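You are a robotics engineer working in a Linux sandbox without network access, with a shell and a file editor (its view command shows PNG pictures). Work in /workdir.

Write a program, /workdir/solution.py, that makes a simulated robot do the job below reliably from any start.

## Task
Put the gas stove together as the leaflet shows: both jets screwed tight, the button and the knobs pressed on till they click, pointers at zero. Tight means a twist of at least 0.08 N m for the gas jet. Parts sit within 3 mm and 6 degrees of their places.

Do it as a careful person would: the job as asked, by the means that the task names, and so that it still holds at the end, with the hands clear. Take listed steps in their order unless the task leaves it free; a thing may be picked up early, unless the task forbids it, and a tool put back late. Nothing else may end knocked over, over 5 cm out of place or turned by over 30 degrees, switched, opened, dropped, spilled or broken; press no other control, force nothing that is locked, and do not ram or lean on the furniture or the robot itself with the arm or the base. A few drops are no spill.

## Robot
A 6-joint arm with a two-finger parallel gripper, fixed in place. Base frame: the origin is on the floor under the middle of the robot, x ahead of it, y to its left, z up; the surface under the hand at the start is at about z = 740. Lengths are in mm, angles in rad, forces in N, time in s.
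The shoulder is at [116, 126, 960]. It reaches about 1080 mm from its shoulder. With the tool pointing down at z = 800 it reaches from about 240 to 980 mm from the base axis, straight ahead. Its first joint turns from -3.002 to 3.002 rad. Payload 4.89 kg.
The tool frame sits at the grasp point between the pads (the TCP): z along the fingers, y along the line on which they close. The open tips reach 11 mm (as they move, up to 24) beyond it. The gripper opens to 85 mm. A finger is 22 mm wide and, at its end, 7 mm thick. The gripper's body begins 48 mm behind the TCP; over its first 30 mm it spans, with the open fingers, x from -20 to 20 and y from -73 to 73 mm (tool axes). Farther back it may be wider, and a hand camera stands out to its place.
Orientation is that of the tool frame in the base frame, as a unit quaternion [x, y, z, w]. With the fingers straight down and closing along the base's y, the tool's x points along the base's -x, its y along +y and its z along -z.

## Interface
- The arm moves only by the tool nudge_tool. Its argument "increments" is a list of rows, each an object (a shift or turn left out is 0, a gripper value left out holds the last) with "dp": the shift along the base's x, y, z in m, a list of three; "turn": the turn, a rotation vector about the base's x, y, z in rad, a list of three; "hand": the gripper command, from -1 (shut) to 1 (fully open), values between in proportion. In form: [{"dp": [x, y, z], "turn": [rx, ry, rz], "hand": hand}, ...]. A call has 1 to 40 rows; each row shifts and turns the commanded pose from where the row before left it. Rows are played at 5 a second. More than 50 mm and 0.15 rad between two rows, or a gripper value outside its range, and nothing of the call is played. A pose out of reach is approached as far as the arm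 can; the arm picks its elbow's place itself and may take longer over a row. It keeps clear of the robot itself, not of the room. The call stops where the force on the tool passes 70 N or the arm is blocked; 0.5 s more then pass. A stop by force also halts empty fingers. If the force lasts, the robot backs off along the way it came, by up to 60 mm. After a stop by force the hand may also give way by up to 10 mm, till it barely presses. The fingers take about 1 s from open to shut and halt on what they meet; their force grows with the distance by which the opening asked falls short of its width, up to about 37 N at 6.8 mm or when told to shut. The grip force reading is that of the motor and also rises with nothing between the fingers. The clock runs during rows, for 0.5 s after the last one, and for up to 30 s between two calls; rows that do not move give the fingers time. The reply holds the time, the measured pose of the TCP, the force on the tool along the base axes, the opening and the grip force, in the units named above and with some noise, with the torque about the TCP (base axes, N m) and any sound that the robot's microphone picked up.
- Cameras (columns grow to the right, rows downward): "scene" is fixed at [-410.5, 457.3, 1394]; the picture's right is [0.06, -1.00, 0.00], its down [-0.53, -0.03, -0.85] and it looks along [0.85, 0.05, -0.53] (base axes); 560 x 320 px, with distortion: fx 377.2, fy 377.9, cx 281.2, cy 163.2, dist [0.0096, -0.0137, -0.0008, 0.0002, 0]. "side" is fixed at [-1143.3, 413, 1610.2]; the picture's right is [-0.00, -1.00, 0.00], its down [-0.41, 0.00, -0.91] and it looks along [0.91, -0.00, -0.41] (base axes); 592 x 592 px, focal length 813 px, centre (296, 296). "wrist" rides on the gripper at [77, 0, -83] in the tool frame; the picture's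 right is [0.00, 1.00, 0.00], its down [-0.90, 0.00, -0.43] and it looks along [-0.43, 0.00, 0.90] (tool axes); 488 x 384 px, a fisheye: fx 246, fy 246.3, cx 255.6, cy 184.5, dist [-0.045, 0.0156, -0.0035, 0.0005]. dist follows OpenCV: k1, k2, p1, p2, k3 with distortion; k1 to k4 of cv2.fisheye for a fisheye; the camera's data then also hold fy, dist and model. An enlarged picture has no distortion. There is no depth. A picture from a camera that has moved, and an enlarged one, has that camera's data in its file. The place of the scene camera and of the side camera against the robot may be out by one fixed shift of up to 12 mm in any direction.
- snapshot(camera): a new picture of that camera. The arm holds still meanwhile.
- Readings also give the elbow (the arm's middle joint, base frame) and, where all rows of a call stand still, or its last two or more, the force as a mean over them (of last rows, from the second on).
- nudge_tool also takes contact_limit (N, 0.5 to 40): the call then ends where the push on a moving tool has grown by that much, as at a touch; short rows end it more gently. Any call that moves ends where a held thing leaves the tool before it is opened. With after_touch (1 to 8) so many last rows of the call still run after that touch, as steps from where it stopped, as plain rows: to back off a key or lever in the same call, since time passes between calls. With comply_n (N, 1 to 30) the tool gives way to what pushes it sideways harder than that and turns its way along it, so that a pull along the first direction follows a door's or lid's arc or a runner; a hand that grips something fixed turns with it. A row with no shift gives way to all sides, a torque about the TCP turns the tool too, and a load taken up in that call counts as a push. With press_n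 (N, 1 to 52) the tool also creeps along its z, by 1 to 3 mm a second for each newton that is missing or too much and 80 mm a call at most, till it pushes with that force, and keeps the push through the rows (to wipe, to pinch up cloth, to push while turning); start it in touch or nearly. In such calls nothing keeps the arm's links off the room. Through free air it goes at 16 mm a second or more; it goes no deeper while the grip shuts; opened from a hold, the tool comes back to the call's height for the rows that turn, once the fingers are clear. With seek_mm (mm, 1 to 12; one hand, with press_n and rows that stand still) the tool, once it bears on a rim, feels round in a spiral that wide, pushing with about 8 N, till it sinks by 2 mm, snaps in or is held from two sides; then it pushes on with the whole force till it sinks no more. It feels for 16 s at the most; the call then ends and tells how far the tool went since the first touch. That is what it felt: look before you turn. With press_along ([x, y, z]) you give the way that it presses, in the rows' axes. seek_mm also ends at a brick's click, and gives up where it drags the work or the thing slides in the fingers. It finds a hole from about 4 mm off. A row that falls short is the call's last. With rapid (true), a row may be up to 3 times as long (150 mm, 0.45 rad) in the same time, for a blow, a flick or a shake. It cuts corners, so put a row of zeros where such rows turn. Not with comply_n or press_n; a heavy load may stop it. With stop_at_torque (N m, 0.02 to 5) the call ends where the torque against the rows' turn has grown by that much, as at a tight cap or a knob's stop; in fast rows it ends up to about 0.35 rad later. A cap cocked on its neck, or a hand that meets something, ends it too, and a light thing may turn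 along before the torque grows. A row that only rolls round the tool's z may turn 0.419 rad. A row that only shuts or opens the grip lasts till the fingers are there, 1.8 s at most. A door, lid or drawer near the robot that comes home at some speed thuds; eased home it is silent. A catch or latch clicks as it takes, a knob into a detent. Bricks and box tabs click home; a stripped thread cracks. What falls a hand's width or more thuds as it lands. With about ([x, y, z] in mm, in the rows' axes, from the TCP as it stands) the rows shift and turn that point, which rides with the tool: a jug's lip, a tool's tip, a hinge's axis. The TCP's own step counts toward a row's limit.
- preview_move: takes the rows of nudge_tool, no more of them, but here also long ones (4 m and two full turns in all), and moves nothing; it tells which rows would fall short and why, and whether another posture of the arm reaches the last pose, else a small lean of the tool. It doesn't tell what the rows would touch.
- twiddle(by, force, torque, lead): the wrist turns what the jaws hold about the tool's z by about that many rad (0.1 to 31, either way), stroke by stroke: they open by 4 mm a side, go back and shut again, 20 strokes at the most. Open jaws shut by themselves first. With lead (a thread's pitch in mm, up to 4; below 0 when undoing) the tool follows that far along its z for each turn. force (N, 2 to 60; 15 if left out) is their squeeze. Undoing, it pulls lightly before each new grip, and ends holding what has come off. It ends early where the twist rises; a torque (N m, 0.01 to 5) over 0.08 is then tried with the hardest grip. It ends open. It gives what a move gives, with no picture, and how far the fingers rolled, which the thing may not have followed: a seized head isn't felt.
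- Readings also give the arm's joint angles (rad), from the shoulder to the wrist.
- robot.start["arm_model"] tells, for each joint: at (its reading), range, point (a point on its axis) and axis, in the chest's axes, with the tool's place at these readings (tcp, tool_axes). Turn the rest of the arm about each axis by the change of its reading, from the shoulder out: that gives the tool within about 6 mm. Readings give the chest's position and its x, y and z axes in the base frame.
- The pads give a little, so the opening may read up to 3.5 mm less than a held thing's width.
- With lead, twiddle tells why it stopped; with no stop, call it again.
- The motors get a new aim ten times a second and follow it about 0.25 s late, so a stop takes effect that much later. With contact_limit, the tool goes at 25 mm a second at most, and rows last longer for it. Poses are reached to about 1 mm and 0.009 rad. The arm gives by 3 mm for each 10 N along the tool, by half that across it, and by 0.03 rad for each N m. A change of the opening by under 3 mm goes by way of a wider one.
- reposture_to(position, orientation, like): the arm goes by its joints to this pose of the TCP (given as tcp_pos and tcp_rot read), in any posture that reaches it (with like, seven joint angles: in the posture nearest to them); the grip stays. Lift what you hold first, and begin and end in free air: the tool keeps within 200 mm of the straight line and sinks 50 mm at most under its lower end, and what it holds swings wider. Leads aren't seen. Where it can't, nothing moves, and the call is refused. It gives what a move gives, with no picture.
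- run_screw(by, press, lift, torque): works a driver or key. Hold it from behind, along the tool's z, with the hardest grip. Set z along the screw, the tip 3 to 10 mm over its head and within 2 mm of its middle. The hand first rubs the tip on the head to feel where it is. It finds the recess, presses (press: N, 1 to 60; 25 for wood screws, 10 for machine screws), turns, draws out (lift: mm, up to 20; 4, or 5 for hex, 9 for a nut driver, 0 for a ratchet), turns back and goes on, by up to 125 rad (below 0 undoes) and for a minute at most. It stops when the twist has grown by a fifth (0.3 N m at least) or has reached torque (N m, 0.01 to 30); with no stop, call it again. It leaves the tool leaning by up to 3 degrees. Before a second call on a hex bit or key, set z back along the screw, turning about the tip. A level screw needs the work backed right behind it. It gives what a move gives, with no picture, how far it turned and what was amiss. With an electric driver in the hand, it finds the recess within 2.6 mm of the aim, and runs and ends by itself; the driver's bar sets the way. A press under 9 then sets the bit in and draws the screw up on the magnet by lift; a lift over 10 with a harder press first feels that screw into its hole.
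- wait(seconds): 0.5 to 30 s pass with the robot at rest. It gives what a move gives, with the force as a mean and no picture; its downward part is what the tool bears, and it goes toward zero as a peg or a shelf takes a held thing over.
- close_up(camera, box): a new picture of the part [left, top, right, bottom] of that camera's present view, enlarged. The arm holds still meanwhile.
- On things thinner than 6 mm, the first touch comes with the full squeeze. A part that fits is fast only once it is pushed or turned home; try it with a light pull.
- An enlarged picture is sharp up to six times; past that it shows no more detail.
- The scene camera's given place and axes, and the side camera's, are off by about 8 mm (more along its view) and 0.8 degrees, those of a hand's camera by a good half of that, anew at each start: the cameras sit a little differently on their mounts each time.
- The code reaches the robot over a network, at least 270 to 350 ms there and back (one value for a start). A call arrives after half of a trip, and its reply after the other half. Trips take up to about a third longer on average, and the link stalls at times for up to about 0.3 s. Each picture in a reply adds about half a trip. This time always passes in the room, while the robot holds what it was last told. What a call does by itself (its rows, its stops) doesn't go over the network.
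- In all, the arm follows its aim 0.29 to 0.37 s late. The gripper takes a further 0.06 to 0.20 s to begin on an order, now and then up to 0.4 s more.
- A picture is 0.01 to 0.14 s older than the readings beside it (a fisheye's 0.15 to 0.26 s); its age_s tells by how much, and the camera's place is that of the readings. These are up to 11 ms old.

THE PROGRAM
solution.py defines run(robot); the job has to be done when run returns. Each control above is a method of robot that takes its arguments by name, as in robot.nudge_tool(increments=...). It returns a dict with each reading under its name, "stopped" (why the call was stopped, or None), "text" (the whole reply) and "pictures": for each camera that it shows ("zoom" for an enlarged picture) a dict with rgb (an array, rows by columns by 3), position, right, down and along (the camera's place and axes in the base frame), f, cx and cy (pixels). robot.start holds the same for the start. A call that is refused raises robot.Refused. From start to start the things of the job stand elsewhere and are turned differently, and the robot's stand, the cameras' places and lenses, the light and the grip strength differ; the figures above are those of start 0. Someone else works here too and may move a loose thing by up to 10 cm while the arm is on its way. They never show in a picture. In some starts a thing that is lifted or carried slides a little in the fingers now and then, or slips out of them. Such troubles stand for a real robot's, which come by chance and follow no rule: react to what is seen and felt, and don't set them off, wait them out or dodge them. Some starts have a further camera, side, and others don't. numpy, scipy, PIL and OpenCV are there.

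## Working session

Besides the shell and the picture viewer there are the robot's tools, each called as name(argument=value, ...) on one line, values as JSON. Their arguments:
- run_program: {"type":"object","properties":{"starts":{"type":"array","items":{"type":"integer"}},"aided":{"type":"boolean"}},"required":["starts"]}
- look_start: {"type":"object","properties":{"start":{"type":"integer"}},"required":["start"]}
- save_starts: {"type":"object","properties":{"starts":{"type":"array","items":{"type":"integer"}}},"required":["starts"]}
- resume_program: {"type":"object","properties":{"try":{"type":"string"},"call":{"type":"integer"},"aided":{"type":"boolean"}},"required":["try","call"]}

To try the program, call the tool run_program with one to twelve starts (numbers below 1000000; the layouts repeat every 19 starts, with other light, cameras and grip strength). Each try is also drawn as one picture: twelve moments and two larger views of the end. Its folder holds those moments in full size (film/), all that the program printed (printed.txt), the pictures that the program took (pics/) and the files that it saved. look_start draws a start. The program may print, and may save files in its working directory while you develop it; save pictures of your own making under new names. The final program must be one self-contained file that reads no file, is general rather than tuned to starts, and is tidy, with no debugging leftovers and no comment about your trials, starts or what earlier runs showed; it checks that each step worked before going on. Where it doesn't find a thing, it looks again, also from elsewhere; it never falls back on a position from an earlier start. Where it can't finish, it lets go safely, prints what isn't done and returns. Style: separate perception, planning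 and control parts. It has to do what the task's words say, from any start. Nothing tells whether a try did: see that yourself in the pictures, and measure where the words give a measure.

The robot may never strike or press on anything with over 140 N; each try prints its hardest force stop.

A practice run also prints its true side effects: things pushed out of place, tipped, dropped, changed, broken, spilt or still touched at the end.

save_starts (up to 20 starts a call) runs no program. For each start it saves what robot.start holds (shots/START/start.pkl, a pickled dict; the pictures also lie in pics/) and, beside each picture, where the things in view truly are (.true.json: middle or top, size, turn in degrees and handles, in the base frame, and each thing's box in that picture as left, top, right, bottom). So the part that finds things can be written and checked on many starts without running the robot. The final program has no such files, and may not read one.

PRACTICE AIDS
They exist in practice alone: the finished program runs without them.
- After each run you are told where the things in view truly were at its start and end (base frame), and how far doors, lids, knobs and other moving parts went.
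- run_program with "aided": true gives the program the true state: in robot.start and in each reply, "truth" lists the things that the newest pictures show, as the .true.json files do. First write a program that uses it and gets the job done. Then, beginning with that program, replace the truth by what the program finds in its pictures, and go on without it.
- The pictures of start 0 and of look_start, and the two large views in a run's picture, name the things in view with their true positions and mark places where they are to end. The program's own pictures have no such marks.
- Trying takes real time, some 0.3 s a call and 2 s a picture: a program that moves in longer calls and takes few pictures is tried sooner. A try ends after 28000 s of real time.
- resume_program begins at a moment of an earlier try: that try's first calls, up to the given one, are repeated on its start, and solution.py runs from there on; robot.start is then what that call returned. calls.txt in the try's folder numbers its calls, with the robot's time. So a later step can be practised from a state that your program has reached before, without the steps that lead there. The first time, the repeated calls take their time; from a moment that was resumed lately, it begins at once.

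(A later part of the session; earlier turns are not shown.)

```bash
cd /workdir && cat src/p3_view.py src/p4_find.py
```

```text
# ======================================================================================
# Perception
# ======================================================================================

def blur(image, sigma):
    return cv2.GaussianBlur(image, (0, 0), sigma)


def sample(image, pixels):
    pixels = pixels.astype(np.float32)
    return cv2.remap(image, pixels[..., 0], pixels[..., 1], cv2.INTER_LINEAR)


def edge_field(rgb, sigma=0.8):
    """For each pixel the edge's doubled angle as a vector, of length 1 for any clear edge."""
    soft = blur(np.sqrt(rgb + 8), sigma)
    dx, dy = (cv2.Sobel(soft, cv2.CV_32F, a, 1 - a) / 8 for a in (1, 0))
    xx, yy, xy = (cv2.transform(a * b, np.ones((1, 3))) for a, b in ((dx, dx), (dy, dy), (dx, dy)))
    strength = xx + yy + 0.03
    return cv2.merge([(xx - yy) / strength, 2 * xy / strength])


def doubled(normals):
    x, y = normals[..., 0], normals[..., 1]
    return np.stack([x * x - y * y, 2 * x * y], -1)


class View:
    """A picture and its camera. error and bias correct the place that the camera is given."""

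    def __init__(self, picture, error=np.eye(4), bias=np.zeros(3)):
        self.picture = picture
        self.pose = shift(*(picture["position"] - bias))
        axes = np.array([picture[name] for name in ("right", "down", "along")]).T
        self.pose[:3, :3] = Rotation.from_matrix(axes).as_matrix()
        self.pose = self.pose @ error
        self.place = self.pose[:3, 3]
        self.focal = np.array([picture["f"], picture.get("fy", picture["f"])])
        self.centre = np.array([picture["cx"], picture["cy"]])
        self.size = np.array(picture["rgb"].shape[1::-1])

    @property
    def rgb(self):
        return self.picture["rgb"].astype(np.float32)

    def slopes(self, points):
        local = (np.asarray(points, float) - self.place) @ self.pose[:3, :3]
        return local[..., :2] / np.maximum(local[..., 2:], 1e-3)

    def bend(self, radius):
        """How far from the centre the lens puts a ray of that slope."""
        model, k = self.picture.get("model"), self.picture.get("dist")
        if model == "fisheye":
            angle = np.arctan(radius)
            return angle * np.polyval([*k[::-1], 1], angle ** 2)
        if model == "radial":
            return radius * np.polyval([k[4], k[1], k[0], 1], np.minimum(radius, 1.5) ** 2)
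        return radius

    def project(self, points):
        slopes = self.slopes(points)
        radius = np.linalg.norm(slopes, axis=-1, keepdims=True) + 1e-9
        return slopes * self.bend(radius) / radius * self.focal + self.centre

    def rays(self, pixels):
        flat = (pixels - self.centre) / self.focal
        radii = np.tan(np.linspace(0, 1.5, 600))
        radius = np.interp(np.linalg.norm(flat, axis=-1, keepdims=True), self.bend(radii), radii)
        return unit(np.c_[unit(flat) * radius, np.ones(len(flat))]) @ self.pose[:3, :3].T

    def inside(self, pixels, margin=3):
        return ((pixels > margin) & (pixels < self.size - 1 - margin)).all(-1)

    def scale(self, point):
        """Pixels for each mm at that point."""
        return self.focal[0] / ((point - self.place) @ self.pose[:3, 2])


class EdgeFit:
    """Lays a shape on the edges that one or more views show."""

    def __init__(self, shape, views):
        self.shape, self.views = shape, views
        self.images = [blur(np.sqrt(view.rgb + 8), 0.7) for view in views]
        self.fields = [edge_field(view.rgb, 1.0) for view in views]

    def visible(self, pose, view):
        """The shape's points that face the camera, their pixels and the edges' normals there."""
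        shape = moved(self.shape, pose)
        towards = unit(view.place - shape[:, :3])
        first, second = ((towards * shape[:, k:k + 3]).sum(1) for k in (6, 9))
        seen = np.where(shape[:, 12] > 0, first * second < 0, np.maximum(first, second) > 0.12)
        pixels = view.project(shape[:, :3])
        seen &= view.inside(pixels, 6)
        along = unit(view.project(shape[seen, :3] + 0.1 * shape[seen, 3:6]) - pixels[seen])
        return self.shape[seen, :3], pixels[seen], along[:, ::-1] * [1, -1]

    def quality(self, pose):
        """The share of the shape's edges that the views bear out."""
        marks = [0.0]
        for view, field in zip(self.views, self.fields):
            _, pixels, normals = self.visible(pose, view)
            if len(pixels):
                marks.extend((sample(field, pixels[None])[0] * doubled(normals)).sum(1))
        return np.mean(marks)

    def search(self, poses, shifts, softness):
        """The best of the poses, each tried with all shifts (in base axes)."""
        fields = [blur(field, softness * view.scale(poses[0][:3, 3]))
                  for view, field in zip(self.views, self.fields)]
        best = -np.inf, poses[0]
        for pose in poses:
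            marks, count = np.zeros(len(shifts)), 1
            for view, field in zip(self.views, fields):
                points, pixels, normals = self.visible(pose, view)
                if len(points):
                    points = apply(pose, points)
                    slope = np.stack([view.project(points + axis) - pixels for axis in np.eye(3)])
                    found = sample(field, pixels + np.tensordot(shifts, slope, 1))
                    marks += (found * doubled(normals)).sum((1, 2))
                    count += len(points)
            if marks.max() / count > best[0]:
                best = marks.max() / count, shift(*shifts[marks.argmax()]) @ pose
        return best[1]

    def nearest_edges(self, image, pixels, normals, reach):
        """How far along its normal each pixel has an edge, and how clear that is."""
        steps = np.arange(-reach - 1, reach + 1.1, 0.5)
        profile = sample(image, pixels[:, None] + steps[:, None] * normals[:, None])
        strength = np.linalg.norm(profile[:, 2:] - profile[:, :-2], axis=-1)
        left, middle, right = strength[:, :-2], strength[:, 1:-1], strength[:, 2:]
        steps = steps[2:-2]
        worth = np.sqrt(middle) * np.exp(-(steps / reach) ** 2) * (middle >= np.maximum(left, right))
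        at = np.arange(len(pixels)), worth.argmax(1)
        between = (right[at] - left[at]) / (4 * middle[at] - 2 * left[at] - 2 * right[at] + 1e-6)
        clear = (worth[at] > 0) * middle[at] ** 2 / (middle[at] ** 2 + 0.06)
        return steps[at[1]] + 0.5 * np.clip(between, -1, 1), clear

    def refine(self, pose, axes, free, reach=1.2):
        """Moves the pose onto the edges. free numbers the shifts (0-2) and turns (3-5) allowed in axes."""
        def step(pose, change):
            whole = np.zeros(6)
            whole[list(free)] = change
            frame = axes.copy()
            frame[:3, 3] = apply(pose, self.shape[:, :3].mean(0))
            return frame @ shift(*whole[:3]) @ turn(*whole[3:] / 20) @ inverse(frame) @ pose

        for width in reach * np.array([1, 1, 0.7, 0.7, 0.5, 0.5, 0.4]):
            rows, gaps, weights = [], [], []
            for view, image in zip(self.views, self.images):
                points, pixels, normals = self.visible(pose, view)
                if len(points) < 5:
                    continue
                scale = view.scale(pose[:3, 3])
                span = max(2.0, width * scale)
                gap, clear = self.nearest_edges(image, pixels, normals, span)
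                rows.append(np.stack([((view.project(apply(step(pose, change), points)) - pixels)
                                       * normals).sum(1) * 100 for change in np.eye(len(free)) / 100], 1))
                gaps.append(gap)
                weights.append(clear / (1 + (3 * gap / span) ** 2))
            if not rows:
                break
            rows, gaps, weights = np.vstack(rows), np.hstack(gaps), np.hstack(weights)
            normal = rows.T @ (rows * weights[:, None]) + np.eye(len(free))
            pose = step(pose, np.linalg.solve(normal, rows.T @ (gaps * weights)))
        return pose


def lattice(span, step, *axes):
    """Shifts within span along each of the axes."""
    steps = np.arange(-span, span + step / 2, step)
    return np.array(list(product(steps, repeat=len(axes)))) @ np.array(axes, float)


def ramp(values, low, high):
    return np.clip((values - low) / (high - low), 0, 1)


def colour(rgb, name):
    """How well each pixel has that colour, from 0 to 1."""
    red, green, blue = rgb[..., 0], rgb[..., 1], rgb[..., 2]
    if name == "blue":
        return ramp((blue - red) / (blue + 5), 0.25, 0.45)
    if name == "red":
        return ramp((red - np.maximum(green, blue)) / (red + 10), 0.3, 0.45)
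    if name == "yellow":
        return ramp((np.minimum(red, 1.3 * green) - blue) / (red + 10), 0.2, 0.45)
    return 1 - ramp(np.ptp(rgb, axis=-1) / (rgb.max(-1) + 10), 0.2, 0.4)


def correlate(image, kernel):
    return cv2.filter2D(image, -1, kernel.astype(np.float32), borderType=cv2.BORDER_CONSTANT)


class Plan:
    """A level grid of 2 * half mm round a frame, onto which views are laid as seen from above."""

    def __init__(self, frame, half, step):
        self.frame, self.step = frame, step
        self.count = 8 * np.ceil(np.array(half) / (4 * step)).astype(int)

    def local(self, columns, rows):
        return (np.stack([columns, rows], -1) - (self.count - 1) / 2) * self.step

    def point(self, columns, rows, height=0.0):
        flat = self.local(columns, rows)
        return apply(self.frame, np.concatenate([flat, 0 * flat[..., :1] + height], -1))

    def points(self):
        return self.point(*np.meshgrid(*map(np.arange, self.count)))

    def offsets(self, span):
        """The x and y of a kernel's cells."""
        cells = int(span / self.step)
        return np.stack(np.meshgrid(*[np.arange(-cells, cells + 1) * self.step] * 2), -1)

    def lay(self, view, height=0.0):
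        """The view's colours at that height, and how well it shows each cell."""
        points = self.point(*np.meshgrid(*[np.arange(1.5, n, 4) for n in self.count]), height)
        pixels = view.project(points)
        across, down = np.moveaxis(view.slopes(points), -1, 0)
        past_fingers = (down < 0.12) | ((abs(across) < 0.25) & (down < 0.5))
        towards = view.place - points
        weight = (view.inside(pixels, 8) & past_fingers & (np.hypot(across, down) < 1.4)) \
            * (view.focal[0] * towards[..., 2] / (towards ** 2).sum(-1)) ** 2
        size = tuple(map(int, self.count))
        return sample(view.rgb, cv2.resize(pixels, size)), cv2.resize(weight.astype(np.float32), size)

    def merge(self, views, height=0.0):
        """The mean colours and edge field of the views at that height."""
        colours, edges, weights = (np.zeros((*self.count[::-1], n), np.float32) for n in (3, 2, 1))
        for view in views:
            rgb, weight = self.lay(view, height)
            x, y, width, length = cv2.boundingRect((weight > 0).astype(np.uint8))
            if width:
                shown = np.s_[y:y + length, x:x + width]
                rgb, weight = rgb[shown], weight[shown][..., None]
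                colours[shown] += rgb * weight
                edges[shown] += edge_field(rgb, 0.6) * weight
                weights[shown] += weight
        return colours / (weights + 1e-3), edges / (weights + 1e-3)

    def best_oblong(self, image, half, flank, yaws):
        """For each cell, how well the image shows an oblong there and nothing beside it, and its yaw."""
        offsets = self.offsets(np.hypot(*half) + flank)
        best, best_yaw = np.full(image.shape, -1.0), np.zeros(image.shape)
        for yaw in yaws:
            beyond = (abs(offsets @ turn(z=yaw)[:2, :2]) - half).max(-1)
            within, beside = beyond < 0, (beyond > flank / 4) & (beyond < flank)
            marks = correlate(image, within / within.sum() - 0.6 * beside / beside.sum())
            best_yaw[marks > best] = yaw
            best = np.maximum(best, marks)
        return best, best_yaw

    def peaks(self, marks, spacing, count):
        """The best cells of a map, each with its mark, place and index."""
        marks, found = marks.astype(np.float32), []
        for _ in range(count):
            row, column = np.unravel_index(marks.argmax(), marks.shape)
            found.append((marks[row, column], self.point(column, row), (row, column)))
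            cv2.circle(marks, (int(column), int(row)), int(spacing / self.step), -9, -1)
        return found


# ---------------------------------------------------------------- the stove and the camera's mount

def spot_stove(view, plan):
    """The mark and rough pose of the blue top's middle; its front and back are not told apart."""
    points = plan.points()
    pixels = view.project(points)
    blue = colour(sample(view.rgb, pixels), "blue") * view.inside(pixels)
    marks, yaws = plan.best_oblong(blue, STOVE_HALF, 30, np.radians(np.arange(0, 180, 3)))
    mark, place, cell = plan.peaks(marks, 1, 1)[0]
    return mark, shift(*place) @ turn(z=yaw_of(plan.frame) + yaws[cell])


def find_specks(view, frame):
    """Where the view shows the enamel's white specks on the level of that frame."""
    plan = Plan(frame, (200, 130), 0.5)
    rgb, weight = plan.lay(view)
    soft = blur(rgb, 2)
    enamel = ((soft[..., 2] - soft[..., 0] > 0.18 * soft[..., 2] + 3) & (weight > 0)).astype(np.uint8)
    enamel = cv2.erode(cv2.morphologyEx(enamel, cv2.MORPH_CLOSE, np.ones((7, 7))), np.ones((13, 13)),
                       borderValue=0) > 0
    if not enamel.any():
        return np.zeros((0, 3))
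    light = rgb[..., 0] + rgb[..., 1]
    spot = blur(light, 1.1) - blur(light, 2.8)
    least = max(4, 7.5 * np.median(abs(spot[enamel])))
    y, x = np.nonzero((spot == cv2.dilate(spot, np.ones((7, 7)))) & (spot > least) & enamel)
    top = 4 * spot[y, x] + 1e-6
    left, right, above, below = spot[y, x - 1], spot[y, x + 1], spot[y - 1, x], spot[y + 1, x]
    return plan.point(x + (right - left) / (top - 2 * left - 2 * right),
                      y + (below - above) / (top - 2 * above - 2 * below))


def pair_up(first, second, reach, tolerance):
    """Indices of the points that agree on the likeliest shift between two sets."""
    shifts = (first[:, None, :2] - second[None, :, :2]).reshape(-1, 2)
    shifts = shifts[np.hypot(*shifts.T) < reach]
    if len(shifts) == 0:
        return np.zeros((2, 0), int)
    votes = cKDTree(shifts).query_ball_point(shifts, tolerance, return_length=True)
    gaps, partners = cKDTree(second[:, :2]).query(first[:, :2] - shifts[votes.argmax()])
    return np.array([np.nonzero(gaps < tolerance)[0], partners[gaps < tolerance]])


def fit_mount(pictures, tools):
    """The camera's stated pose on the hand, and by how much its stated places differ from the readings."""
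    cameras = [View(picture).pose for picture in pictures]
    rows = np.vstack([np.c_[tool[:3, :3], np.eye(3)] for tool in tools] + [np.eye(6)[3:] * 0.05])
    gaps = np.hstack([camera[:3, 3] - tool[:3, 3] for camera, tool in zip(cameras, tools)] + [np.zeros(3)])
    solution = np.linalg.lstsq(rows, gaps, rcond=None)[0]
    mount = shift(*solution[:3])
    turns = [tool[:3, :3].T @ camera[:3, :3] for camera, tool in zip(cameras, tools)]
    mount[:3, :3] = Rotation.from_matrix(turns).mean().as_matrix()
    return mount, solution[3:]


def calibrate(views, frame):
    """The error of the camera's mount that makes all views agree on the specks.

    Gives that error, the specks' places and how far the views still disagree (None if too few agree).
    """
    rays = [apply(inverse(view.pose), find_specks(view, frame)) for view in views]

    def land(guess):
        cameras = [view.pose @ shift(*guess[:3]) @ turn(*guess[3:6]) for view in views]
        turned = [ray @ camera[:3, :3].T for ray, camera in zip(rays, cameras)]
        return [camera[:3, 3] + ray * (guess[6] - camera[2, 3]) / ray[:, 2:]
                for ray, camera in zip(turned, cameras)]

    def match(guess, reach, tolerance):
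        specks = land(guess)
        found = [(a, b, *pair_up(specks[a], specks[b], reach, tolerance))
                 for a, b in combinations(range(len(views)), 2)]
        return [pairs for pairs in found if len(pairs[2]) > 15]

    def misfit(guess, matches):
        specks = land(guess)
        return np.vstack([specks[a][i] - specks[b][j] for a, b, i, j in matches])[:, :2].ravel()

    guesses = [np.r_[0, 0, depth, 0, 0, 0, frame[2, 3]] for depth in (0, -12, 12, -24, 24)]
    guess = max(guesses, key=lambda guess: sum(len(pairs[2]) for pairs in match(guess, 25, 1.2)))
    for reach, tolerance in ((25, 1.2), (6, 0.9), (2, 0.7)):
        matches = match(guess, reach, tolerance)
        if len(matches) < len(views):
            return None
        guess = least_squares(misfit, guess, args=(matches,), loss="soft_l1", f_scale=0.3, x_scale="jac").x
    specks = np.vstack(land(guess))
    groups = cKDTree(specks).query_ball_point(specks, 0.8)
    specks = np.array([specks[group].mean(0) for k, group in enumerate(groups) if k == min(group)])
    return shift(*guess[:3]) @ turn(*guess[3:6]), specks, misfit(guess, matches).std()


def fit_stove(views, middle):
    """The bare stove's exact pose from the rough pose of its middle, and the fit's quality."""
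    fit = EdgeFit(STOVE_SHAPE, views[:1])
    poses = [middle @ turn(z=half + yaw) @ inverse(STOVE_MIDDLE)
             for half in (0, np.pi) for yaw in np.radians(np.arange(-5, 5.1, 1))]
    pose = fit.search(poses, lattice(24, 1.5, *np.eye(3)[:2]), 1.0)
    fit = EdgeFit(STOVE_SHAPE, views)
    pose = fit.refine(fit.refine(pose, np.eye(4), (0, 1, 5), 2.5), np.eye(4), (0, 1, 5))
    return pose, fit.quality(pose)


def follow_stove(view, stove, specks):
    """The stove's present pose by its specks (known in its frame), or None if the view doesn't tell."""
    seen = apply(inverse(stove), find_specks(view, stove @ STOVE_MIDDLE))
    if len(seen) < 8:
        return None
    if np.mean(cKDTree(specks).query(seen)[0] < 1) > 0.5:
        return stove
    tries = [pair_up(apply(turn(z=yaw), seen[:60]), specks, 120, 1) for yaw in np.radians(np.arange(-20, 20))]
    i, j = max(tries, key=lambda pairs: pairs.shape[1])
    if len(i) < 16:
        return None
    change = least_squares(lambda c: (apply(shift(*c[:2]) @ turn(z=c[2]), specks[j]) - seen[i]).ravel(),
                           np.zeros(3), loss="soft_l1").x
    return stove @ shift(*change[:2]) @ turn(z=change[2])


# ---------------------------------------------------------------- the table and what stands on it

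def find_leaflet(views, table):
    """The leaflet's frame (on its foot line, y towards its back), half width and run per rise, or None."""
    sift = cv2.SIFT_create(700)
    marks = []
    for view in views:
        keys, codes = sift.detectAndCompute(cv2.cvtColor(view.picture["rgb"], cv2.COLOR_RGB2GRAY), None)
        if len(keys) > 5:
            marks.append((view.place, view.rays(np.array([key.pt for key in keys])), codes))
    cloud = [np.zeros((0, 3))]
    for (a, rays_a, codes_a), (b, rays_b, codes_b) in combinations(marks, 2):
        pairs = [(best.queryIdx, best.trainIdx) for best, second in cv2.BFMatcher().knnMatch(codes_a, codes_b, 2)
                 if best.distance < 0.8 * second.distance]
        if pairs and np.linalg.norm(b - a) > 100:
            first, second = rays_a[[i for i, _ in pairs]], rays_b[[j for _, j in pairs]]
            normal = np.cross(first, second)
            depth = (np.cross(b - a, second) * normal).sum(1) / ((normal ** 2).sum(1) + 1e-9)
            meet = (abs(unit(normal) @ (b - a)) < 4) & (depth > 200) & (depth < 900)
            cloud.append((a + first * depth[:, None])[meet])
    cloud = apply(inverse(table), np.vstack(cloud))
    cloud = cloud[(cloud[:, 2] > 15) & (cloud[:, 2] < 330) & (np.hypot(*cloud[:, :2].T) < 480)]
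    if len(cloud) < 30:
        return None
    best = np.zeros(len(cloud), bool)
    for a, b, c in cloud[np.random.default_rng(0).integers(len(cloud), size=(3000, 3))]:
        normal = unit(np.cross(b - a, c - a))
        near = abs((cloud - a) @ normal) < 4
        if 0.15 < abs(normal[2]) < 0.75 and near.sum() > best.sum():
            best = near
    if best.sum() < 25:
        return None
    sheet = cloud[best]
    middle = sheet.mean(0)
    normal = np.linalg.svd(sheet - middle, full_matrices=False)[2][2]
    normal *= np.sign(normal[2])
    run = normal[2] / np.hypot(*normal[:2])
    frame = shift(*middle[:2]) @ turn(z=np.arctan2(normal[0], -normal[1])) @ shift(y=-run * middle[2])
    low, high = np.percentile(apply(inverse(frame), sheet)[:, 0], (1, 99))
    return table @ frame @ shift((low + high) / 2), (high - low) / 2 + 25, run


def find_rims(views, table):
    """The table's left, right and near edge, each as outward normal and its distance from the origin."""
    plan = Plan(table, (720, 720), 3)
    field = plan.merge(views)[1]
    cells = plan.local(*np.meshgrid(*map(np.arange, plan.count)))

    def strongest(yaw):
        normal = outward(np.array(yaw))[:2]
        out, beside = cells @ normal, cells @ [-normal[1], normal[0]]
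        band = (out > 230) & (out < 700) & (abs(beside) < 270)
        marks = np.bincount((out[band] / 3).astype(int), field[band] @ doubled(normal)) / 180
        return marks.max(), yaw, 3 * marks.argmax() + 1.5

    sides = np.pi * np.array([0.5, 1, 1.5])
    rims = max(([strongest(yaw + side) for side in sides] for yaw in np.radians(np.arange(-35, 35, 0.7))),
               key=lambda rims: sum(rim[0] for rim in rims))
    normals = [table[:3, :3] @ outward(np.array(yaw)) for _, yaw, _ in rims]
    return [(normal, normal @ table[:3, 3] + (distance if mark > 0.2 else 700))
            for normal, (mark, _, distance) in zip(normals, rims)]


def round_marks(plan, kind, rgb, field):
    """For each cell, how much the top of a round part of that kind seems to lie there."""
    _, inner, name = kind.face
    offsets = plan.offsets(kind.radius + 12)
    radius = np.linalg.norm(offsets, axis=-1)
    rims = sum(np.exp(-(radius - r) ** 2 / 2) / r for r in (kind.radius - 0.3, inner) if r)
    kernel = doubled(unit(offsets)) * (rims / rims.sum())[..., None]
    marks = sum(correlate(field[..., k].copy(), kernel[..., k]) for k in range(2))
    top = (radius < kind.radius - 1) & (radius >= inner)
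    around = (radius > kind.radius + 6) & (radius < kind.radius + 12)
    top, around = top / top.sum(), around / around.sum()
    if name == "dark":
        darker = ramp(correlate(np.log(rgb.mean(-1) + 5), around - top), 0.05, 0.45)
        return marks + 0.6 * darker * correlate(colour(rgb, "grey"), top)
    return marks + 0.6 * correlate(colour(rgb, name), top if name == "grey" else top - around)


def notch_on_top(views, pose):
    """Above 0 if the views show a gap in the upper edge of the bar at that pose, below 0 if in the lower."""
    total = 0.0
    for view in views:
        x, y, z = unit(apply(inverse(pose), view.place) - 86.5 * UP)
        spots = [[(along + k, 0, height) for k in (-1, 0, 1)] for height in (92.5, 80.5) for along in (0, -11, 11)]
        pixels = view.project(apply(pose, spots))
        if view.inside(pixels).all() and abs(y) > max(0.25, 1.3 * abs(x)):
            light = np.log(sample(view.rgb, pixels).mean((1, 2)) + 5).reshape(2, 3)
            gaps = light[:, 0] - light[:, 1:].mean(1)
            total += (gaps[0] - gaps[1]) * view.scale(pose[:3, 3]) ** 2
    return total


def fit_standing(kind, views, guess, span, turns=None):
    """The pose of a part that stands upright near the guess, and the fit's quality."""
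    if turns is None:
        turns = np.arange(-4, 5) if kind in BARS else {JET: range(0, 60, 5), KNOB: range(0, 180, 5)}.get(kind, [0])
    fit = EdgeFit(kind.shape, views)
    along = guess[:3, 0] * (2.5 if kind in BARS else 1)
    pose = fit.search([guess @ turn(z=yaw) for yaw in np.radians(turns)], lattice(span, 0.8, along, guess[:3, 1]), 0.4)
    pose = fit.refine(pose, np.eye(4), (0, 1, 5) if len(turns) > 1 else (0, 1))
    if kind is KNOB:
        ends = [[(0, side * (BLADE + k), 26) for k in range(-3, 4)] for side in (-1, 1)]
        white = sum(sample(view.rgb, view.project(apply(pose, ends)))[..., 1].mean(1) for view in views)
        pose = pose @ turn(z=np.pi * (white[1] > white[0]))
    return pose, fit.quality(pose)


def best_views(views, point, count):
    """The views that show that point largest and clear of the fingers."""
    showing = [view for view in views if view.inside(view.project(point), 12) and view.slopes(point)[1] < 0.12]
    return sorted(showing, key=lambda view: np.linalg.norm(view.place - point) / view.focal[0])[:count]


def find_bars(views, table, is_free, grey):
    """Marks and parts for the bars that may stand in the wooden racks."""
    plan = Plan(table @ shift(-50), (430, 700), 3)
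    black = 1 - ramp(plan.merge(views, BAR_IN_RACK + 90)[0].mean(-1) / grey.mean(), 0.35, 0.7)
    wood = cv2.blur(colour(plan.merge(views, 25)[0] * grey.mean() / grey, "yellow"), (17, 17))
    marks, yaws = plan.best_oblong(black, np.array([74, 4]), 16, np.radians(np.arange(0, 180, 3)))
    found = []
    for mark, place, cell in plan.peaks(marks * (wood > 0.2) * is_free(plan.points()), 25, 10):
        guess = shift(*place + BAR_IN_RACK * UP) @ turn(z=yaw_of(table) + yaws[cell])
        if mark > 0.2 and all(gap_to(part, place) > 12 for _, part in found):
            near = best_views(views, place + 90 * UP, 4)
            pose, quality = fit_standing(LOWER_BAR, near, guess, 12)
            if quality > 0.35:
                found.append((1.5 + quality, Part(BARS[int(notch_on_top(near, pose) < 0)], pose)))
    return found


def gap_to(part, point):
    """How far a point lies beside a part, seen from above."""
    along, across, _ = apply(inverse(part.pose), point)
    return np.hypot(max(0, abs(along) - part.kind.half_length), across) - part.kind.radius


def find_parts(views, table, is_free, wanted):
    """The loose parts that stand on the table. wanted lists their kinds; is_free tells where they may be."""
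    plan = Plan(table @ shift(-50), (430, 700), 1.5)
    free = is_free(plan.points())
    rgb = plan.merge(views)[0]
    grey = np.median(rgb[free & (rgb[..., 0] > 0)], axis=0)
    found = find_bars(views, table, is_free, grey) if set(wanted) & set(BARS) else []
    for height in sorted({kind.face[0] for kind in wanted if kind.face}):
        rgb, field = plan.merge(views, height)
        for kind in {kind for kind in wanted if kind.face and kind.face[0] == height}:
            marks = round_marks(plan, kind, rgb * grey.mean() / grey, field) * free
            found += [(mark, Part(kind, shift(*place))) for mark, place, _ in plan.peaks(marks, 15, 5) if mark > 0.75]
    parts, left = [], list(wanted)
    for _, part in sorted(found, key=lambda entry: -entry[0]):
        kind = part.kind if part.kind in left else LOOKALIKE.get(part.kind)
        apart = [min(gap_to(other, part.pose[:3, 3]), gap_to(part, other.pose[:3, 3])) for other in parts]
        if kind in left and min(apart, default=99) > 12:
            left.remove(kind)
            parts.append(Part(kind, part.pose))
    return parts


def fit_held(kind, view, tool, expected):
    """The pose of the part in the fingers, given the pose expected there, and the fit's quality."""
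    fit = EdgeFit(kind.shape, [view])
    expected = tool @ expected
    grip = tool @ shift(z=18)
    if kind is DISH:
        swings = [turn(roll, pitch) for roll in np.arange(-0.4, 0.41, 0.04) for pitch in np.arange(-0.2, 0.21, 0.05)]
        pose = fit.search([grip @ swing @ inverse(grip) @ expected for swing in swings],
                          lattice(4, 1, tool[:3, 0], tool[:3, 2]), 0.8)
        pose = fit.refine(fit.refine(pose, tool, range(5), 2.5), tool, range(5))
        return inverse(tool) @ pose, fit.quality(pose)
    still = fit.refine(expected, tool, (0, 1))
    slid = fit.search([grip @ turn(y=pitch) @ inverse(grip) @ still for pitch in np.arange(-0.4, 0.41, 0.04)],
                      lattice(9, 0.6, tool[:3, 0], tool[:3, 2]), 0.3)
    slid = fit.refine(slid, tool, (0, 1, 2, 4))
    pose = slid if fit.quality(slid) > fit.quality(still) + 0.08 else still
    return inverse(tool) @ pose, fit.quality(pose)


def fit_lean(view, home):
    """How far the beam of a bar that stands in its sockets leans aside (in base axes), and the fit's quality."""
    fit = EdgeFit(LOWER_BAR.shape, [view])
    pose = fit.search([home @ turn(x=lean) for lean in np.arange(-0.13, 0.131, 0.004)], np.zeros((1, 3)), 0.3)
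    return apply(pose, 86.5 * UP) - apply(home, 86.5 * UP), fit.quality(pose)


def fit_seated(kind, view, home):
    """How far over its home a part stands on the stove, and the fit's quality."""
    fit = EdgeFit(kind.shape, [view])
    turns = np.radians(range(0, 60, 5)) if kind is JET else [0]
    pose = fit.search([home @ turn(z=yaw) for yaw in turns], np.arange(-2, kind.lead + 2, 0.3)[:, None] * UP, 0.5)
    return pose[2, 3] - home[2, 3], fit.quality(fit.refine(pose, np.eye(4), (0, 1)))
```

```bash
cd /workdir && cat src/p5_plan.py src/p6_ctrl.py
```

```text
# ======================================================================================
# Planning
# ======================================================================================

SPARE = 6           # gap between each open finger and the part
HOVER = 80          # height over a grip from which the part is looked at
ROLL_LIMIT = 2.95
CAMERA = 77, 0, -83     # the hand's camera in the tool's frame


def raised(pose, height):
    return shift(z=height) @ pose


def tip_reach(opening):
    """How far the fingertips stand beyond the TCP."""
    return np.interp(opening, [0, 16, 30, 44, 58, 70, 85], [24, 24.2, 23.6, 22, 19.4, 16.4, 11.1])


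@lru_cache(maxsize=None)
def hand_balls(opening):
    """Balls (x, y, z, radius) that cover the hand in the tool's frame."""
    tip, half = tip_reach(opening), opening / 2
    finger = [(x, half + 6, tip - up, 7) for x in (-6, 6) for up in (7, 20)]
    finger += [(0, half + 17, tip - 45, 17), (0, half / 2 + 40, -55, 17), (0, half / 2 + 40, -82, 17),
               (0, 20, -70, 22)]
    body = [(0, 0, z, 41) for z in (-125, -175, -225, -265)] + [(-42, 0, -95, 20), (83, 0, -96, 21)]
    return np.array(finger + [(x, -y, z, radius) for x, y, z, radius in finger] + body)


def part_balls(kind, pose):
    """Balls that cover the underside of a part at that pose."""
    if kind in BARS:
        spots = [(x, 0, z) for x in (-70, 70) for z in (7, 45, 85)] + [(x, 0, 85) for x in (-35, 0, 35)]
    else:
        spots = np.r_[max(1, kind.radius - 7) * outward(np.arange(12) * np.pi / 6), [[0, 0, 0]]] + 7 * UP
    return np.c_[apply(pose, spots), np.full(len(spots), 7)]


def grip_on(kind, yaw, along, across, lean):
    """The tool's pose in a part's frame."""
    tips = max(kind.tips, kind.floor + 11 * abs(np.sin(lean)))
    return turn(z=yaw) @ shift(along, across, tips) @ DOWN @ turn(y=lean) @ shift(z=-tip_reach(kind.width))


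# spare: reach left over; room: how much farther the upper arm may lean back before it nears the robot's body;
# swing and roll: the first and the last joint; balls cover the wrist.
Posture = namedtuple("Posture", "spare room swing roll balls")


class Reach:
    """The arm's kinematics, with the elbow up."""

    def __init__(self, start):
        model = start["arm_model"]
        points, axes = np.array(model["point"]) + start["chest position"], np.array(model["axis"])
        tcp = np.array(model["tcp"]) + start["chest position"]

        def off_axis(point, joint):
            return np.linalg.norm(np.cross(point - points[joint], axes[joint]))

        self.base = points[0]
        self.upper, self.lower = off_axis(points[3], 1), off_axis(points[4], 3)
        self.hand = off_axis(tcp, 5)
        wrist = tcp - self.hand * axes[6]
        self.aside, self.link = (wrist - self.base) @ axes[1], off_axis(wrist, 4)

    def solve(self, tool):
        along, ahead = tool[:3, 2], -tool[:3, 0]
        wrist = tool[:3, 3] - self.hand * along
        x, y, _ = wrist - self.base
        swing = np.arctan2(y, x) - np.arcsin(min(1, self.aside / np.hypot(x, y)))
        left = np.array([-np.sin(swing), np.cos(swing), 0])
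        link = unit(np.cross(along, left))
        joint = wrist - self.link * link
        span = np.linalg.norm(joint - self.aside * left - self.base)
        bend = np.arccos(min(1, (self.upper ** 2 + span ** 2 - self.lower ** 2) / (2 * self.upper * span)))
        lean_back = np.arcsin((joint - self.base)[2] / span) + bend - np.pi / 2
        return Posture(spare=self.upper + self.lower - span,
                       room=np.interp(swing, [0.15, 0.45], [0.5, 0.22]) - lean_back,
                       swing=swing, roll=np.arctan2(np.cross(link, ahead) @ along, link @ ahead),
                       balls=np.c_[joint - np.outer([-15, 65, 145], left), [42, 42, 42]])

    def within(self, tool, spare=20):
        """The pose, moved towards or away from the base until the arm can hold it."""
        out = unit((tool[:3, 3] - self.base) * [1, 1, 0])
        for _ in range(60):
            posture = self.solve(tool)
            if posture.spare >= spare and posture.room >= 0:
                break
            tool = shift(*out * (5 if posture.room < 0 else -5)) @ tool
        return tool

    def between(self, start, goal):
        """A function from 0..1 to the poses on the way, and the way's length and angle."""
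        yaws = [yaw_of(pose @ DOWN) for pose in (start, goal)]
        leans = [rotvec(pose @ DOWN @ turn(z=-yaw)) for pose, yaw in zip((start, goal), yaws)]
        first, last = self.solve(start), self.solve(goal)
        spin = wrap(last.swing - first.swing) - (last.roll - first.roll)
        spin += wrap(yaws[1] - yaws[0] - spin)
        way, tilt = goal[:3, 3] - start[:3, 3], leans[1] - leans[0]

        def pose(share):
            return shift(*start[:3, 3] + share * way) @ turn(*leans[0] + share * tilt) \
                @ turn(z=yaws[0] + share * spin) @ DOWN
        return pose, np.linalg.norm(way), abs(spin) + np.linalg.norm(tilt)


def block(pose, half, radius, height):
    """An obstacle: an upright box with round corners whose top is that high over the pose."""
    return np.r_[pose[:2, 3], yaw_of(pose), half, radius, pose[2, 3] + height]


def distances(blocks, points):
    """From each point to the nearest block."""
    x, y, yaw, half_x, half_y, radius, top = np.array(blocks).T
    dx, dy = points[..., :1] - x, points[..., 1:2] - y
    along = abs(dx * np.cos(yaw) + dy * np.sin(yaw)) - half_x
    across = abs(dy * np.cos(yaw) - dx * np.sin(yaw)) - half_y
    beside = np.hypot(np.maximum(along, 0), np.maximum(across, 0)) - radius
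    beside += np.minimum(np.maximum(along, across), 0)
    above = points[..., 2:] - top
    outside = np.hypot(np.maximum(beside, 0), np.maximum(above, 0))
    return (outside + np.minimum(np.maximum(beside, above), 0)).min(-1)


@dataclass
class World:
    """What is known of the scene, and the choices that depend on it."""
    reach: Reach
    table: np.ndarray = None        # on the table under the stove, x away from the robot
    stove: np.ndarray = None
    leaflet: tuple = None
    rims: list = field(default_factory=list)
    racks: list = field(default_factory=list)
    loose: list = field(default_factory=list)
    seated: list = field(default_factory=list)      # kinds and places on the stove
    failed: list = field(default_factory=list)      # grasps that did not work in the present step

    def home(self, kind, place):
        return self.stove @ place @ shift(z=kind.seat)

    def note_racks(self):
        racks = [block(part.pose, (95, 30), 0, 22) for part in self.loose if part.kind in BARS]
        self.racks = racks + [old for old in self.racks if all(np.hypot(*(old - new)[:2]) > 15 for new in racks)]

    def stove_block(self):
        return block(self.stove @ STOVE_MIDDLE, STOVE_HALF, 0, 0)

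    def leaflet_blocks(self):
        if self.leaflet is None:
            return []
        frame, half, run = self.leaflet
        return [block(frame @ shift(y=run * height + 40), (half, 40), 0, height + 10) for height in range(0, 310, 20)]

    def blocks(self, but=None):
        """All obstacles, leaving out round ones and bars whose middle is under the pose but."""
        things = [(part.kind, part.pose) for part in self.loose]
        things += [(kind, self.home(kind, place)) for kind, place in self.seated]
        blocks = [block(pose, (kind.half_length, 0), kind.radius, kind.height) for kind, pose in things]
        blocks += [block(self.stove @ at, (9.3, 6.3), 0, 12) for at in SOCKETS]
        blocks += [block(self.stove @ at, (0, 0), 11, 24) for at in (LEFT, RIGHT)]
        blocks += [block(self.stove @ at, (0, 0), 7, 16) for at in SPINDLES]
        blocks = [one for one in blocks if but is None or np.linalg.norm(one[:2] - but[:2, 3]) > 6]
        blocks += [block(self.table, (2000, 2000), 0, 0), self.stove_block()]
        return blocks + self.racks + self.leaflet_blocks()

    def inside_rims(self, points, rims=slice(None)):
        return np.min([limit - points @ normal for normal, limit in self.rims[rims]] + [0 * points[..., 0] + 999], 0)

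    def is_free(self, points):
        """Whether a loose part could stand at those points of the table."""
        free = (distances([self.stove_block()], points) > 4) & (self.inside_rims(points) > -20)
        if self.leaflet is not None:
            across, behind, _ = np.moveaxis(apply(inverse(self.leaflet[0]), points), -1, 0)
            free &= (behind < -4) | (abs(across) > self.leaflet[1] + 0.25 * behind)
        return free

    def balls(self, tool, opening, load=None):
        balls = hand_balls(opening) if load is None else np.r_[hand_balls(opening), load]
        return np.r_[np.c_[apply(tool, balls[:, :3]), balls[:, 3]], self.reach.solve(tool).balls]

    def overhang(self, balls):
        """How near each ball comes to what may stand beyond the table's two ends."""
        return self.inside_rims(balls[:, :3], slice(0, 3, 2)) - balls[:, 3]

    def cost(self, tool, opening, blocks, lift):
        """How awkward it is to work at that pose and to rise by lift from it."""
        low, high = self.reach.solve(tool), self.reach.solve(raised(tool, lift))
        spare, roll = min(low.spare, high.spare), low.roll
        if spare < 8 or high.room < 0 or abs(roll) > ROLL_LIMIT:
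            return np.inf
        balls = self.balls(tool, opening)
        gaps = np.r_[distances(blocks, balls[:, :3]) - balls[:, 3], self.overhang(balls).min()]
        margins = np.r_[np.where(balls[:, 3] < 10, 8, 18), 18]
        return (np.maximum(0, margins - gaps) ** 2).sum() + 3 * max(0, 20 - spare) + roll ** 2

    def seating(self, kind, held, home, stances=None, roll=None):
        """The cost and the turn about its axis with which the held part best goes to its home."""
        blocks, stances = self.blocks(but=home), stances or kind.stances
        choices = []
        for yaw in 2 * np.pi * np.arange(stances) / stances:
            tool = home @ turn(z=yaw) @ inverse(held)
            cost = self.cost(tool, kind.width + 2 * SPARE, blocks, kind.lead + 40)
            if roll is not None:
                cost += 30 * (self.reach.solve(tool).roll - roll) ** 2
            choices.append((cost, yaw))
        return min(choices)

    def hidden(self, part, camera, blocks):
        """Whether something stands between the part and a camera."""
        shares = np.linspace(0.1, 0.6, 6)
        top = apply(part.pose, (0, 0, part.kind.height))
        return any(distances(blocks, top + np.outer(shares, camera - top)) < part.kind.radius * (1 - shares))

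    def grasp(self, part, home, tool):
        """The best pose of the tool to take the part with, or None if it is out of reach."""
        kind, blocks = part.kind, self.blocks(but=part.pose)
        roll = self.reach.solve(tool).roll
        choices = []
        for (yaw, along, across), lean in product(kind.grips, np.arange(-6, 7) * 0.08):
            pose = part.pose @ grip_on(kind, yaw, along, across, lean)
            cost = self.cost(pose, kind.width + 2 * SPARE, blocks, 115 if kind in BARS else HOVER)
            if cost < np.inf:
                cost += (1500 if kind is JET else 400) * abs(lean) + abs(along) / 2
                cost += 60 * self.hidden(part, apply(raised(pose, HOVER), CAMERA), blocks)
                cost += 150 * sum(np.linalg.norm(rotvec(inverse(pose) @ old)) < 0.7 for old in self.failed)
                choices.append((cost + 2 * abs(self.reach.solve(pose).roll - roll), pose))
        best = np.inf, None
        for cost, pose in sorted(choices, key=lambda choice: choice[0])[:40]:
            if cost < best[0]:
                cost += self.seating(kind, inverse(pose) @ part.pose, home)[0]
                best = (cost, pose) if cost < best[0] else best
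        return best[1]

    def free_spot(self, kind):
        """A roomy place on the table, in easy reach."""
        points = apply(self.table, lattice(400, 20, *np.eye(3)[:2]))
        blocks = [one for one in self.blocks() if one[-1] > self.table[2, 3] + 1]
        room = np.minimum(distances(blocks, points), self.inside_rims(points) - 40)
        away = np.linalg.norm((points - self.reach.base)[:, :2], axis=1)
        return shift(*points[np.argmax(np.minimum(room, kind.radius + 70) - abs(away - 520) / 10)])

    def is_clear(self, tool, opening, load=None, margin=15):
        balls = self.balls(tool, opening, load)
        return (distances(self.blocks(), balls[:, :3]) - balls[:, 3]).min() > margin

    def route(self, start, goal, opening, load=None):
        """Waypoints that lead over all obstacles: up, across and down."""
        def poses(a, b):
            pose, length, angle = self.reach.between(a, b)
            return [pose(share) for share in np.linspace(0, 1, int(2 + length / 20 + angle / 0.15))]

        def overhang(tool):
            return min(0, self.overhang(self.balls(tool, opening, load)).min() - 10)

        def inwards(pose):
            return shift(*120 * unit((self.table - pose)[:3, 3] * [1, 1, 0])) @ pose

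        for level in max(start[2, 3], goal[2, 3]) + np.arange(0, 300, 15):
            way = [self.reach.within(raised(pose, level - pose[2, 3]), 8) for pose in (start, goal)]
            tightest = min(poses(*way), key=lambda pose: self.reach.solve(pose).room)
            if min(map(overhang, poses(*way))) < min(map(overhang, way)) - 3:
                way[1:1] = map(inwards, way)
            elif self.reach.solve(tightest).room < -0.02:
                way.insert(1, self.reach.within(tightest, 8))
            if all(self.is_clear(pose, opening, load) for a, b in zip(way, way[1:]) for pose in poses(a, b)):
                break
        return way + [goal]


# ======================================================================================
# Control
# ======================================================================================

OPEN = 85
TABLE_GUESS = 740
TRIES = 5
GIVE = 0.3          # mm that the arm gives along the tool for each N


class Setback(Exception):
    """A step did not work and may be tried again."""


class Arm:
    """Moves the arm. Rows build on the commanded pose, so that is kept as aim."""

    def __init__(self, robot):
        self.robot, self.reach = robot, Reach(robot.start)
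        self.sounds = []
        self.read(robot.start)
        self.aim, self.opening = self.pose, OPEN

    def read(self, reply):
        self.reply, self.width = reply, reply["width"]
        self.stop = reply.get("stopped") or ("out of reach" if "out of reach" in reply.get("text", "") else "")
        self.force = np.array(reply["wrist_force"], float)
        self.pose = shift(*reply["tcp_pos"])
        self.pose[:3, :3] = Rotation.from_quat(reply["tcp_rot"]).as_matrix()
        if reply.get("heard"):
            self.sounds.append(str(reply["heard"]))

    def play(self, poses, opening=None, **options):
        """Goes through the poses, one for each row. Tells whether all were played."""
        for first in range(0, len(poses), 40):
            batch = poses[first:first + 40]
            rows = [dict(dp=list((after - before)[:3, 3] / 1000), turn=list(rotvec(after @ inverse(before))))
                    for before, after in zip([self.aim, *batch], batch)]
            if opening is not None:
                self.opening = min(opening, OPEN)
                rows[0]["hand"] = self.opening / (OPEN / 2) - 1
            self.read(self.robot.nudge_tool(increments=rows, **options))
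            self.aim = self.pose if self.stop else batch[-1]
            if "left the tool" in self.stop:
                raise Setback("the part has slipped out of the fingers")
            if self.stop:
                return False
        return True

    def stretch(self, start, goal, step):
        """Poses from start to goal that set off and arrive gently."""
        pose, length, angle = self.reach.between(start, goal)
        count = int(np.ceil(max(length / step, angle / 0.14) - 1e-3))
        if count == 0:
            return []
        speeds = np.minimum(np.minimum(np.arange(count + 2), np.arange(count + 2)[::-1]) + 0.5, 2)
        return [pose(share) for share in np.cumsum(speeds) / speeds.sum()]

    def move(self, *goals, step=47, opening=None, settle=False):
        """Moves through free air."""
        poses = [pose for a, b in zip([self.aim, *goals], goals) for pose in self.stretch(a, b, step)]
        if not self.play(poses + [goals[-1]] * (3 if settle else 1), opening):
            raise Setback("a move ended early: " + self.stop)
        if settle and np.linalg.norm((self.pose - self.aim)[:3, 3]) > 2:
            self.play([self.aim] * 2)

    def align(self):
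        """Makes up for what the arm has missed of its aim. A part of each miss is chance, and is left."""
        goal = self.aim
        for allowed in (0.7, 1.3, 1.3):
            miss = inverse(goal) @ self.pose
            if np.linalg.norm(np.r_[miss[:3, 3], 80 * rotvec(miss)]) < allowed:
                return
            self.aim = self.reach.between(goal, self.pose)[0](0.7)
            self.play([goal] * 3)

    def lower(self, distance, limit, step):
        """Goes straight down until something pushes back. Tells whether it did."""
        count = int(np.ceil(distance / step))
        return not self.play([raised(self.aim, -distance * (k + 1) / count) for k in range(count)],
                             contact_limit=limit)

    def press(self, force, poses=None, **options):
        """Pushes straight down, standing still or while going through the poses."""
        self.play(poses or [self.aim] * 7, press_n=force, press_along=[0, 0, -1], **options)
        self.aim = raised(self.pose, -GIVE * max(0, self.force[2]))

    def ease(self):
        """Takes the push off what the tool rests on."""
        if self.force[2] > 2:
            self.play([raised(self.aim, GIVE * (self.force[2] - 1))])

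    def grip(self, opening):
        self.play([self.aim], opening)

    def twiddle(self, **options):
        self.read(self.robot.twiddle(**options))
        self.aim = self.pose


class Eye:
    """The hand's camera."""

    def __init__(self, robot, arm):
        self.robot, self.arm = robot, arm
        self.lens = robot.start["pictures"]["wrist"]
        self.mount = inverse(arm.pose) @ View(self.lens).pose
        self.error, self.bias = np.eye(4), np.zeros(3)

    def view(self, picture):
        return View(picture, self.error, self.bias)

    def whole(self):
        return self.view(self.robot.snapshot(camera="wrist")["pictures"]["wrist"])

    def close(self, point, size):
        """An enlarged picture of about size mm round that point."""
        lens = View(self.lens, inverse(View(self.lens).pose) @ self.arm.pose @ self.mount @ self.error)
        side = np.clip(lens.focal[0] * size / np.linalg.norm(point - lens.place), 82, 260)
        corner = np.clip(lens.project(point) - side / 2, 0, lens.size - side)
        box = [int(value) for value in (*corner, *corner + side)]
        return self.view(self.robot.close_up(camera="wrist", box=box)["pictures"]["zoom"])

    def aimed(self, place, target, yaw, ahead=0.15):
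        """The tool pose with the camera at place that has target a little ahead of the fingers' direction."""
        sight = turn(z=yaw)[:3, :3] @ [np.sin(ahead), 0, -np.cos(ahead)]
        wanted = unit(target - place)
        tilt = unit(np.cross(sight, wanted)) * np.arccos(np.clip(sight @ wanted, -1, 1))
        return shift(*place) @ turn(*tilt) @ turn(z=yaw) @ DOWN @ shift(*-self.mount[:3, 3])
```

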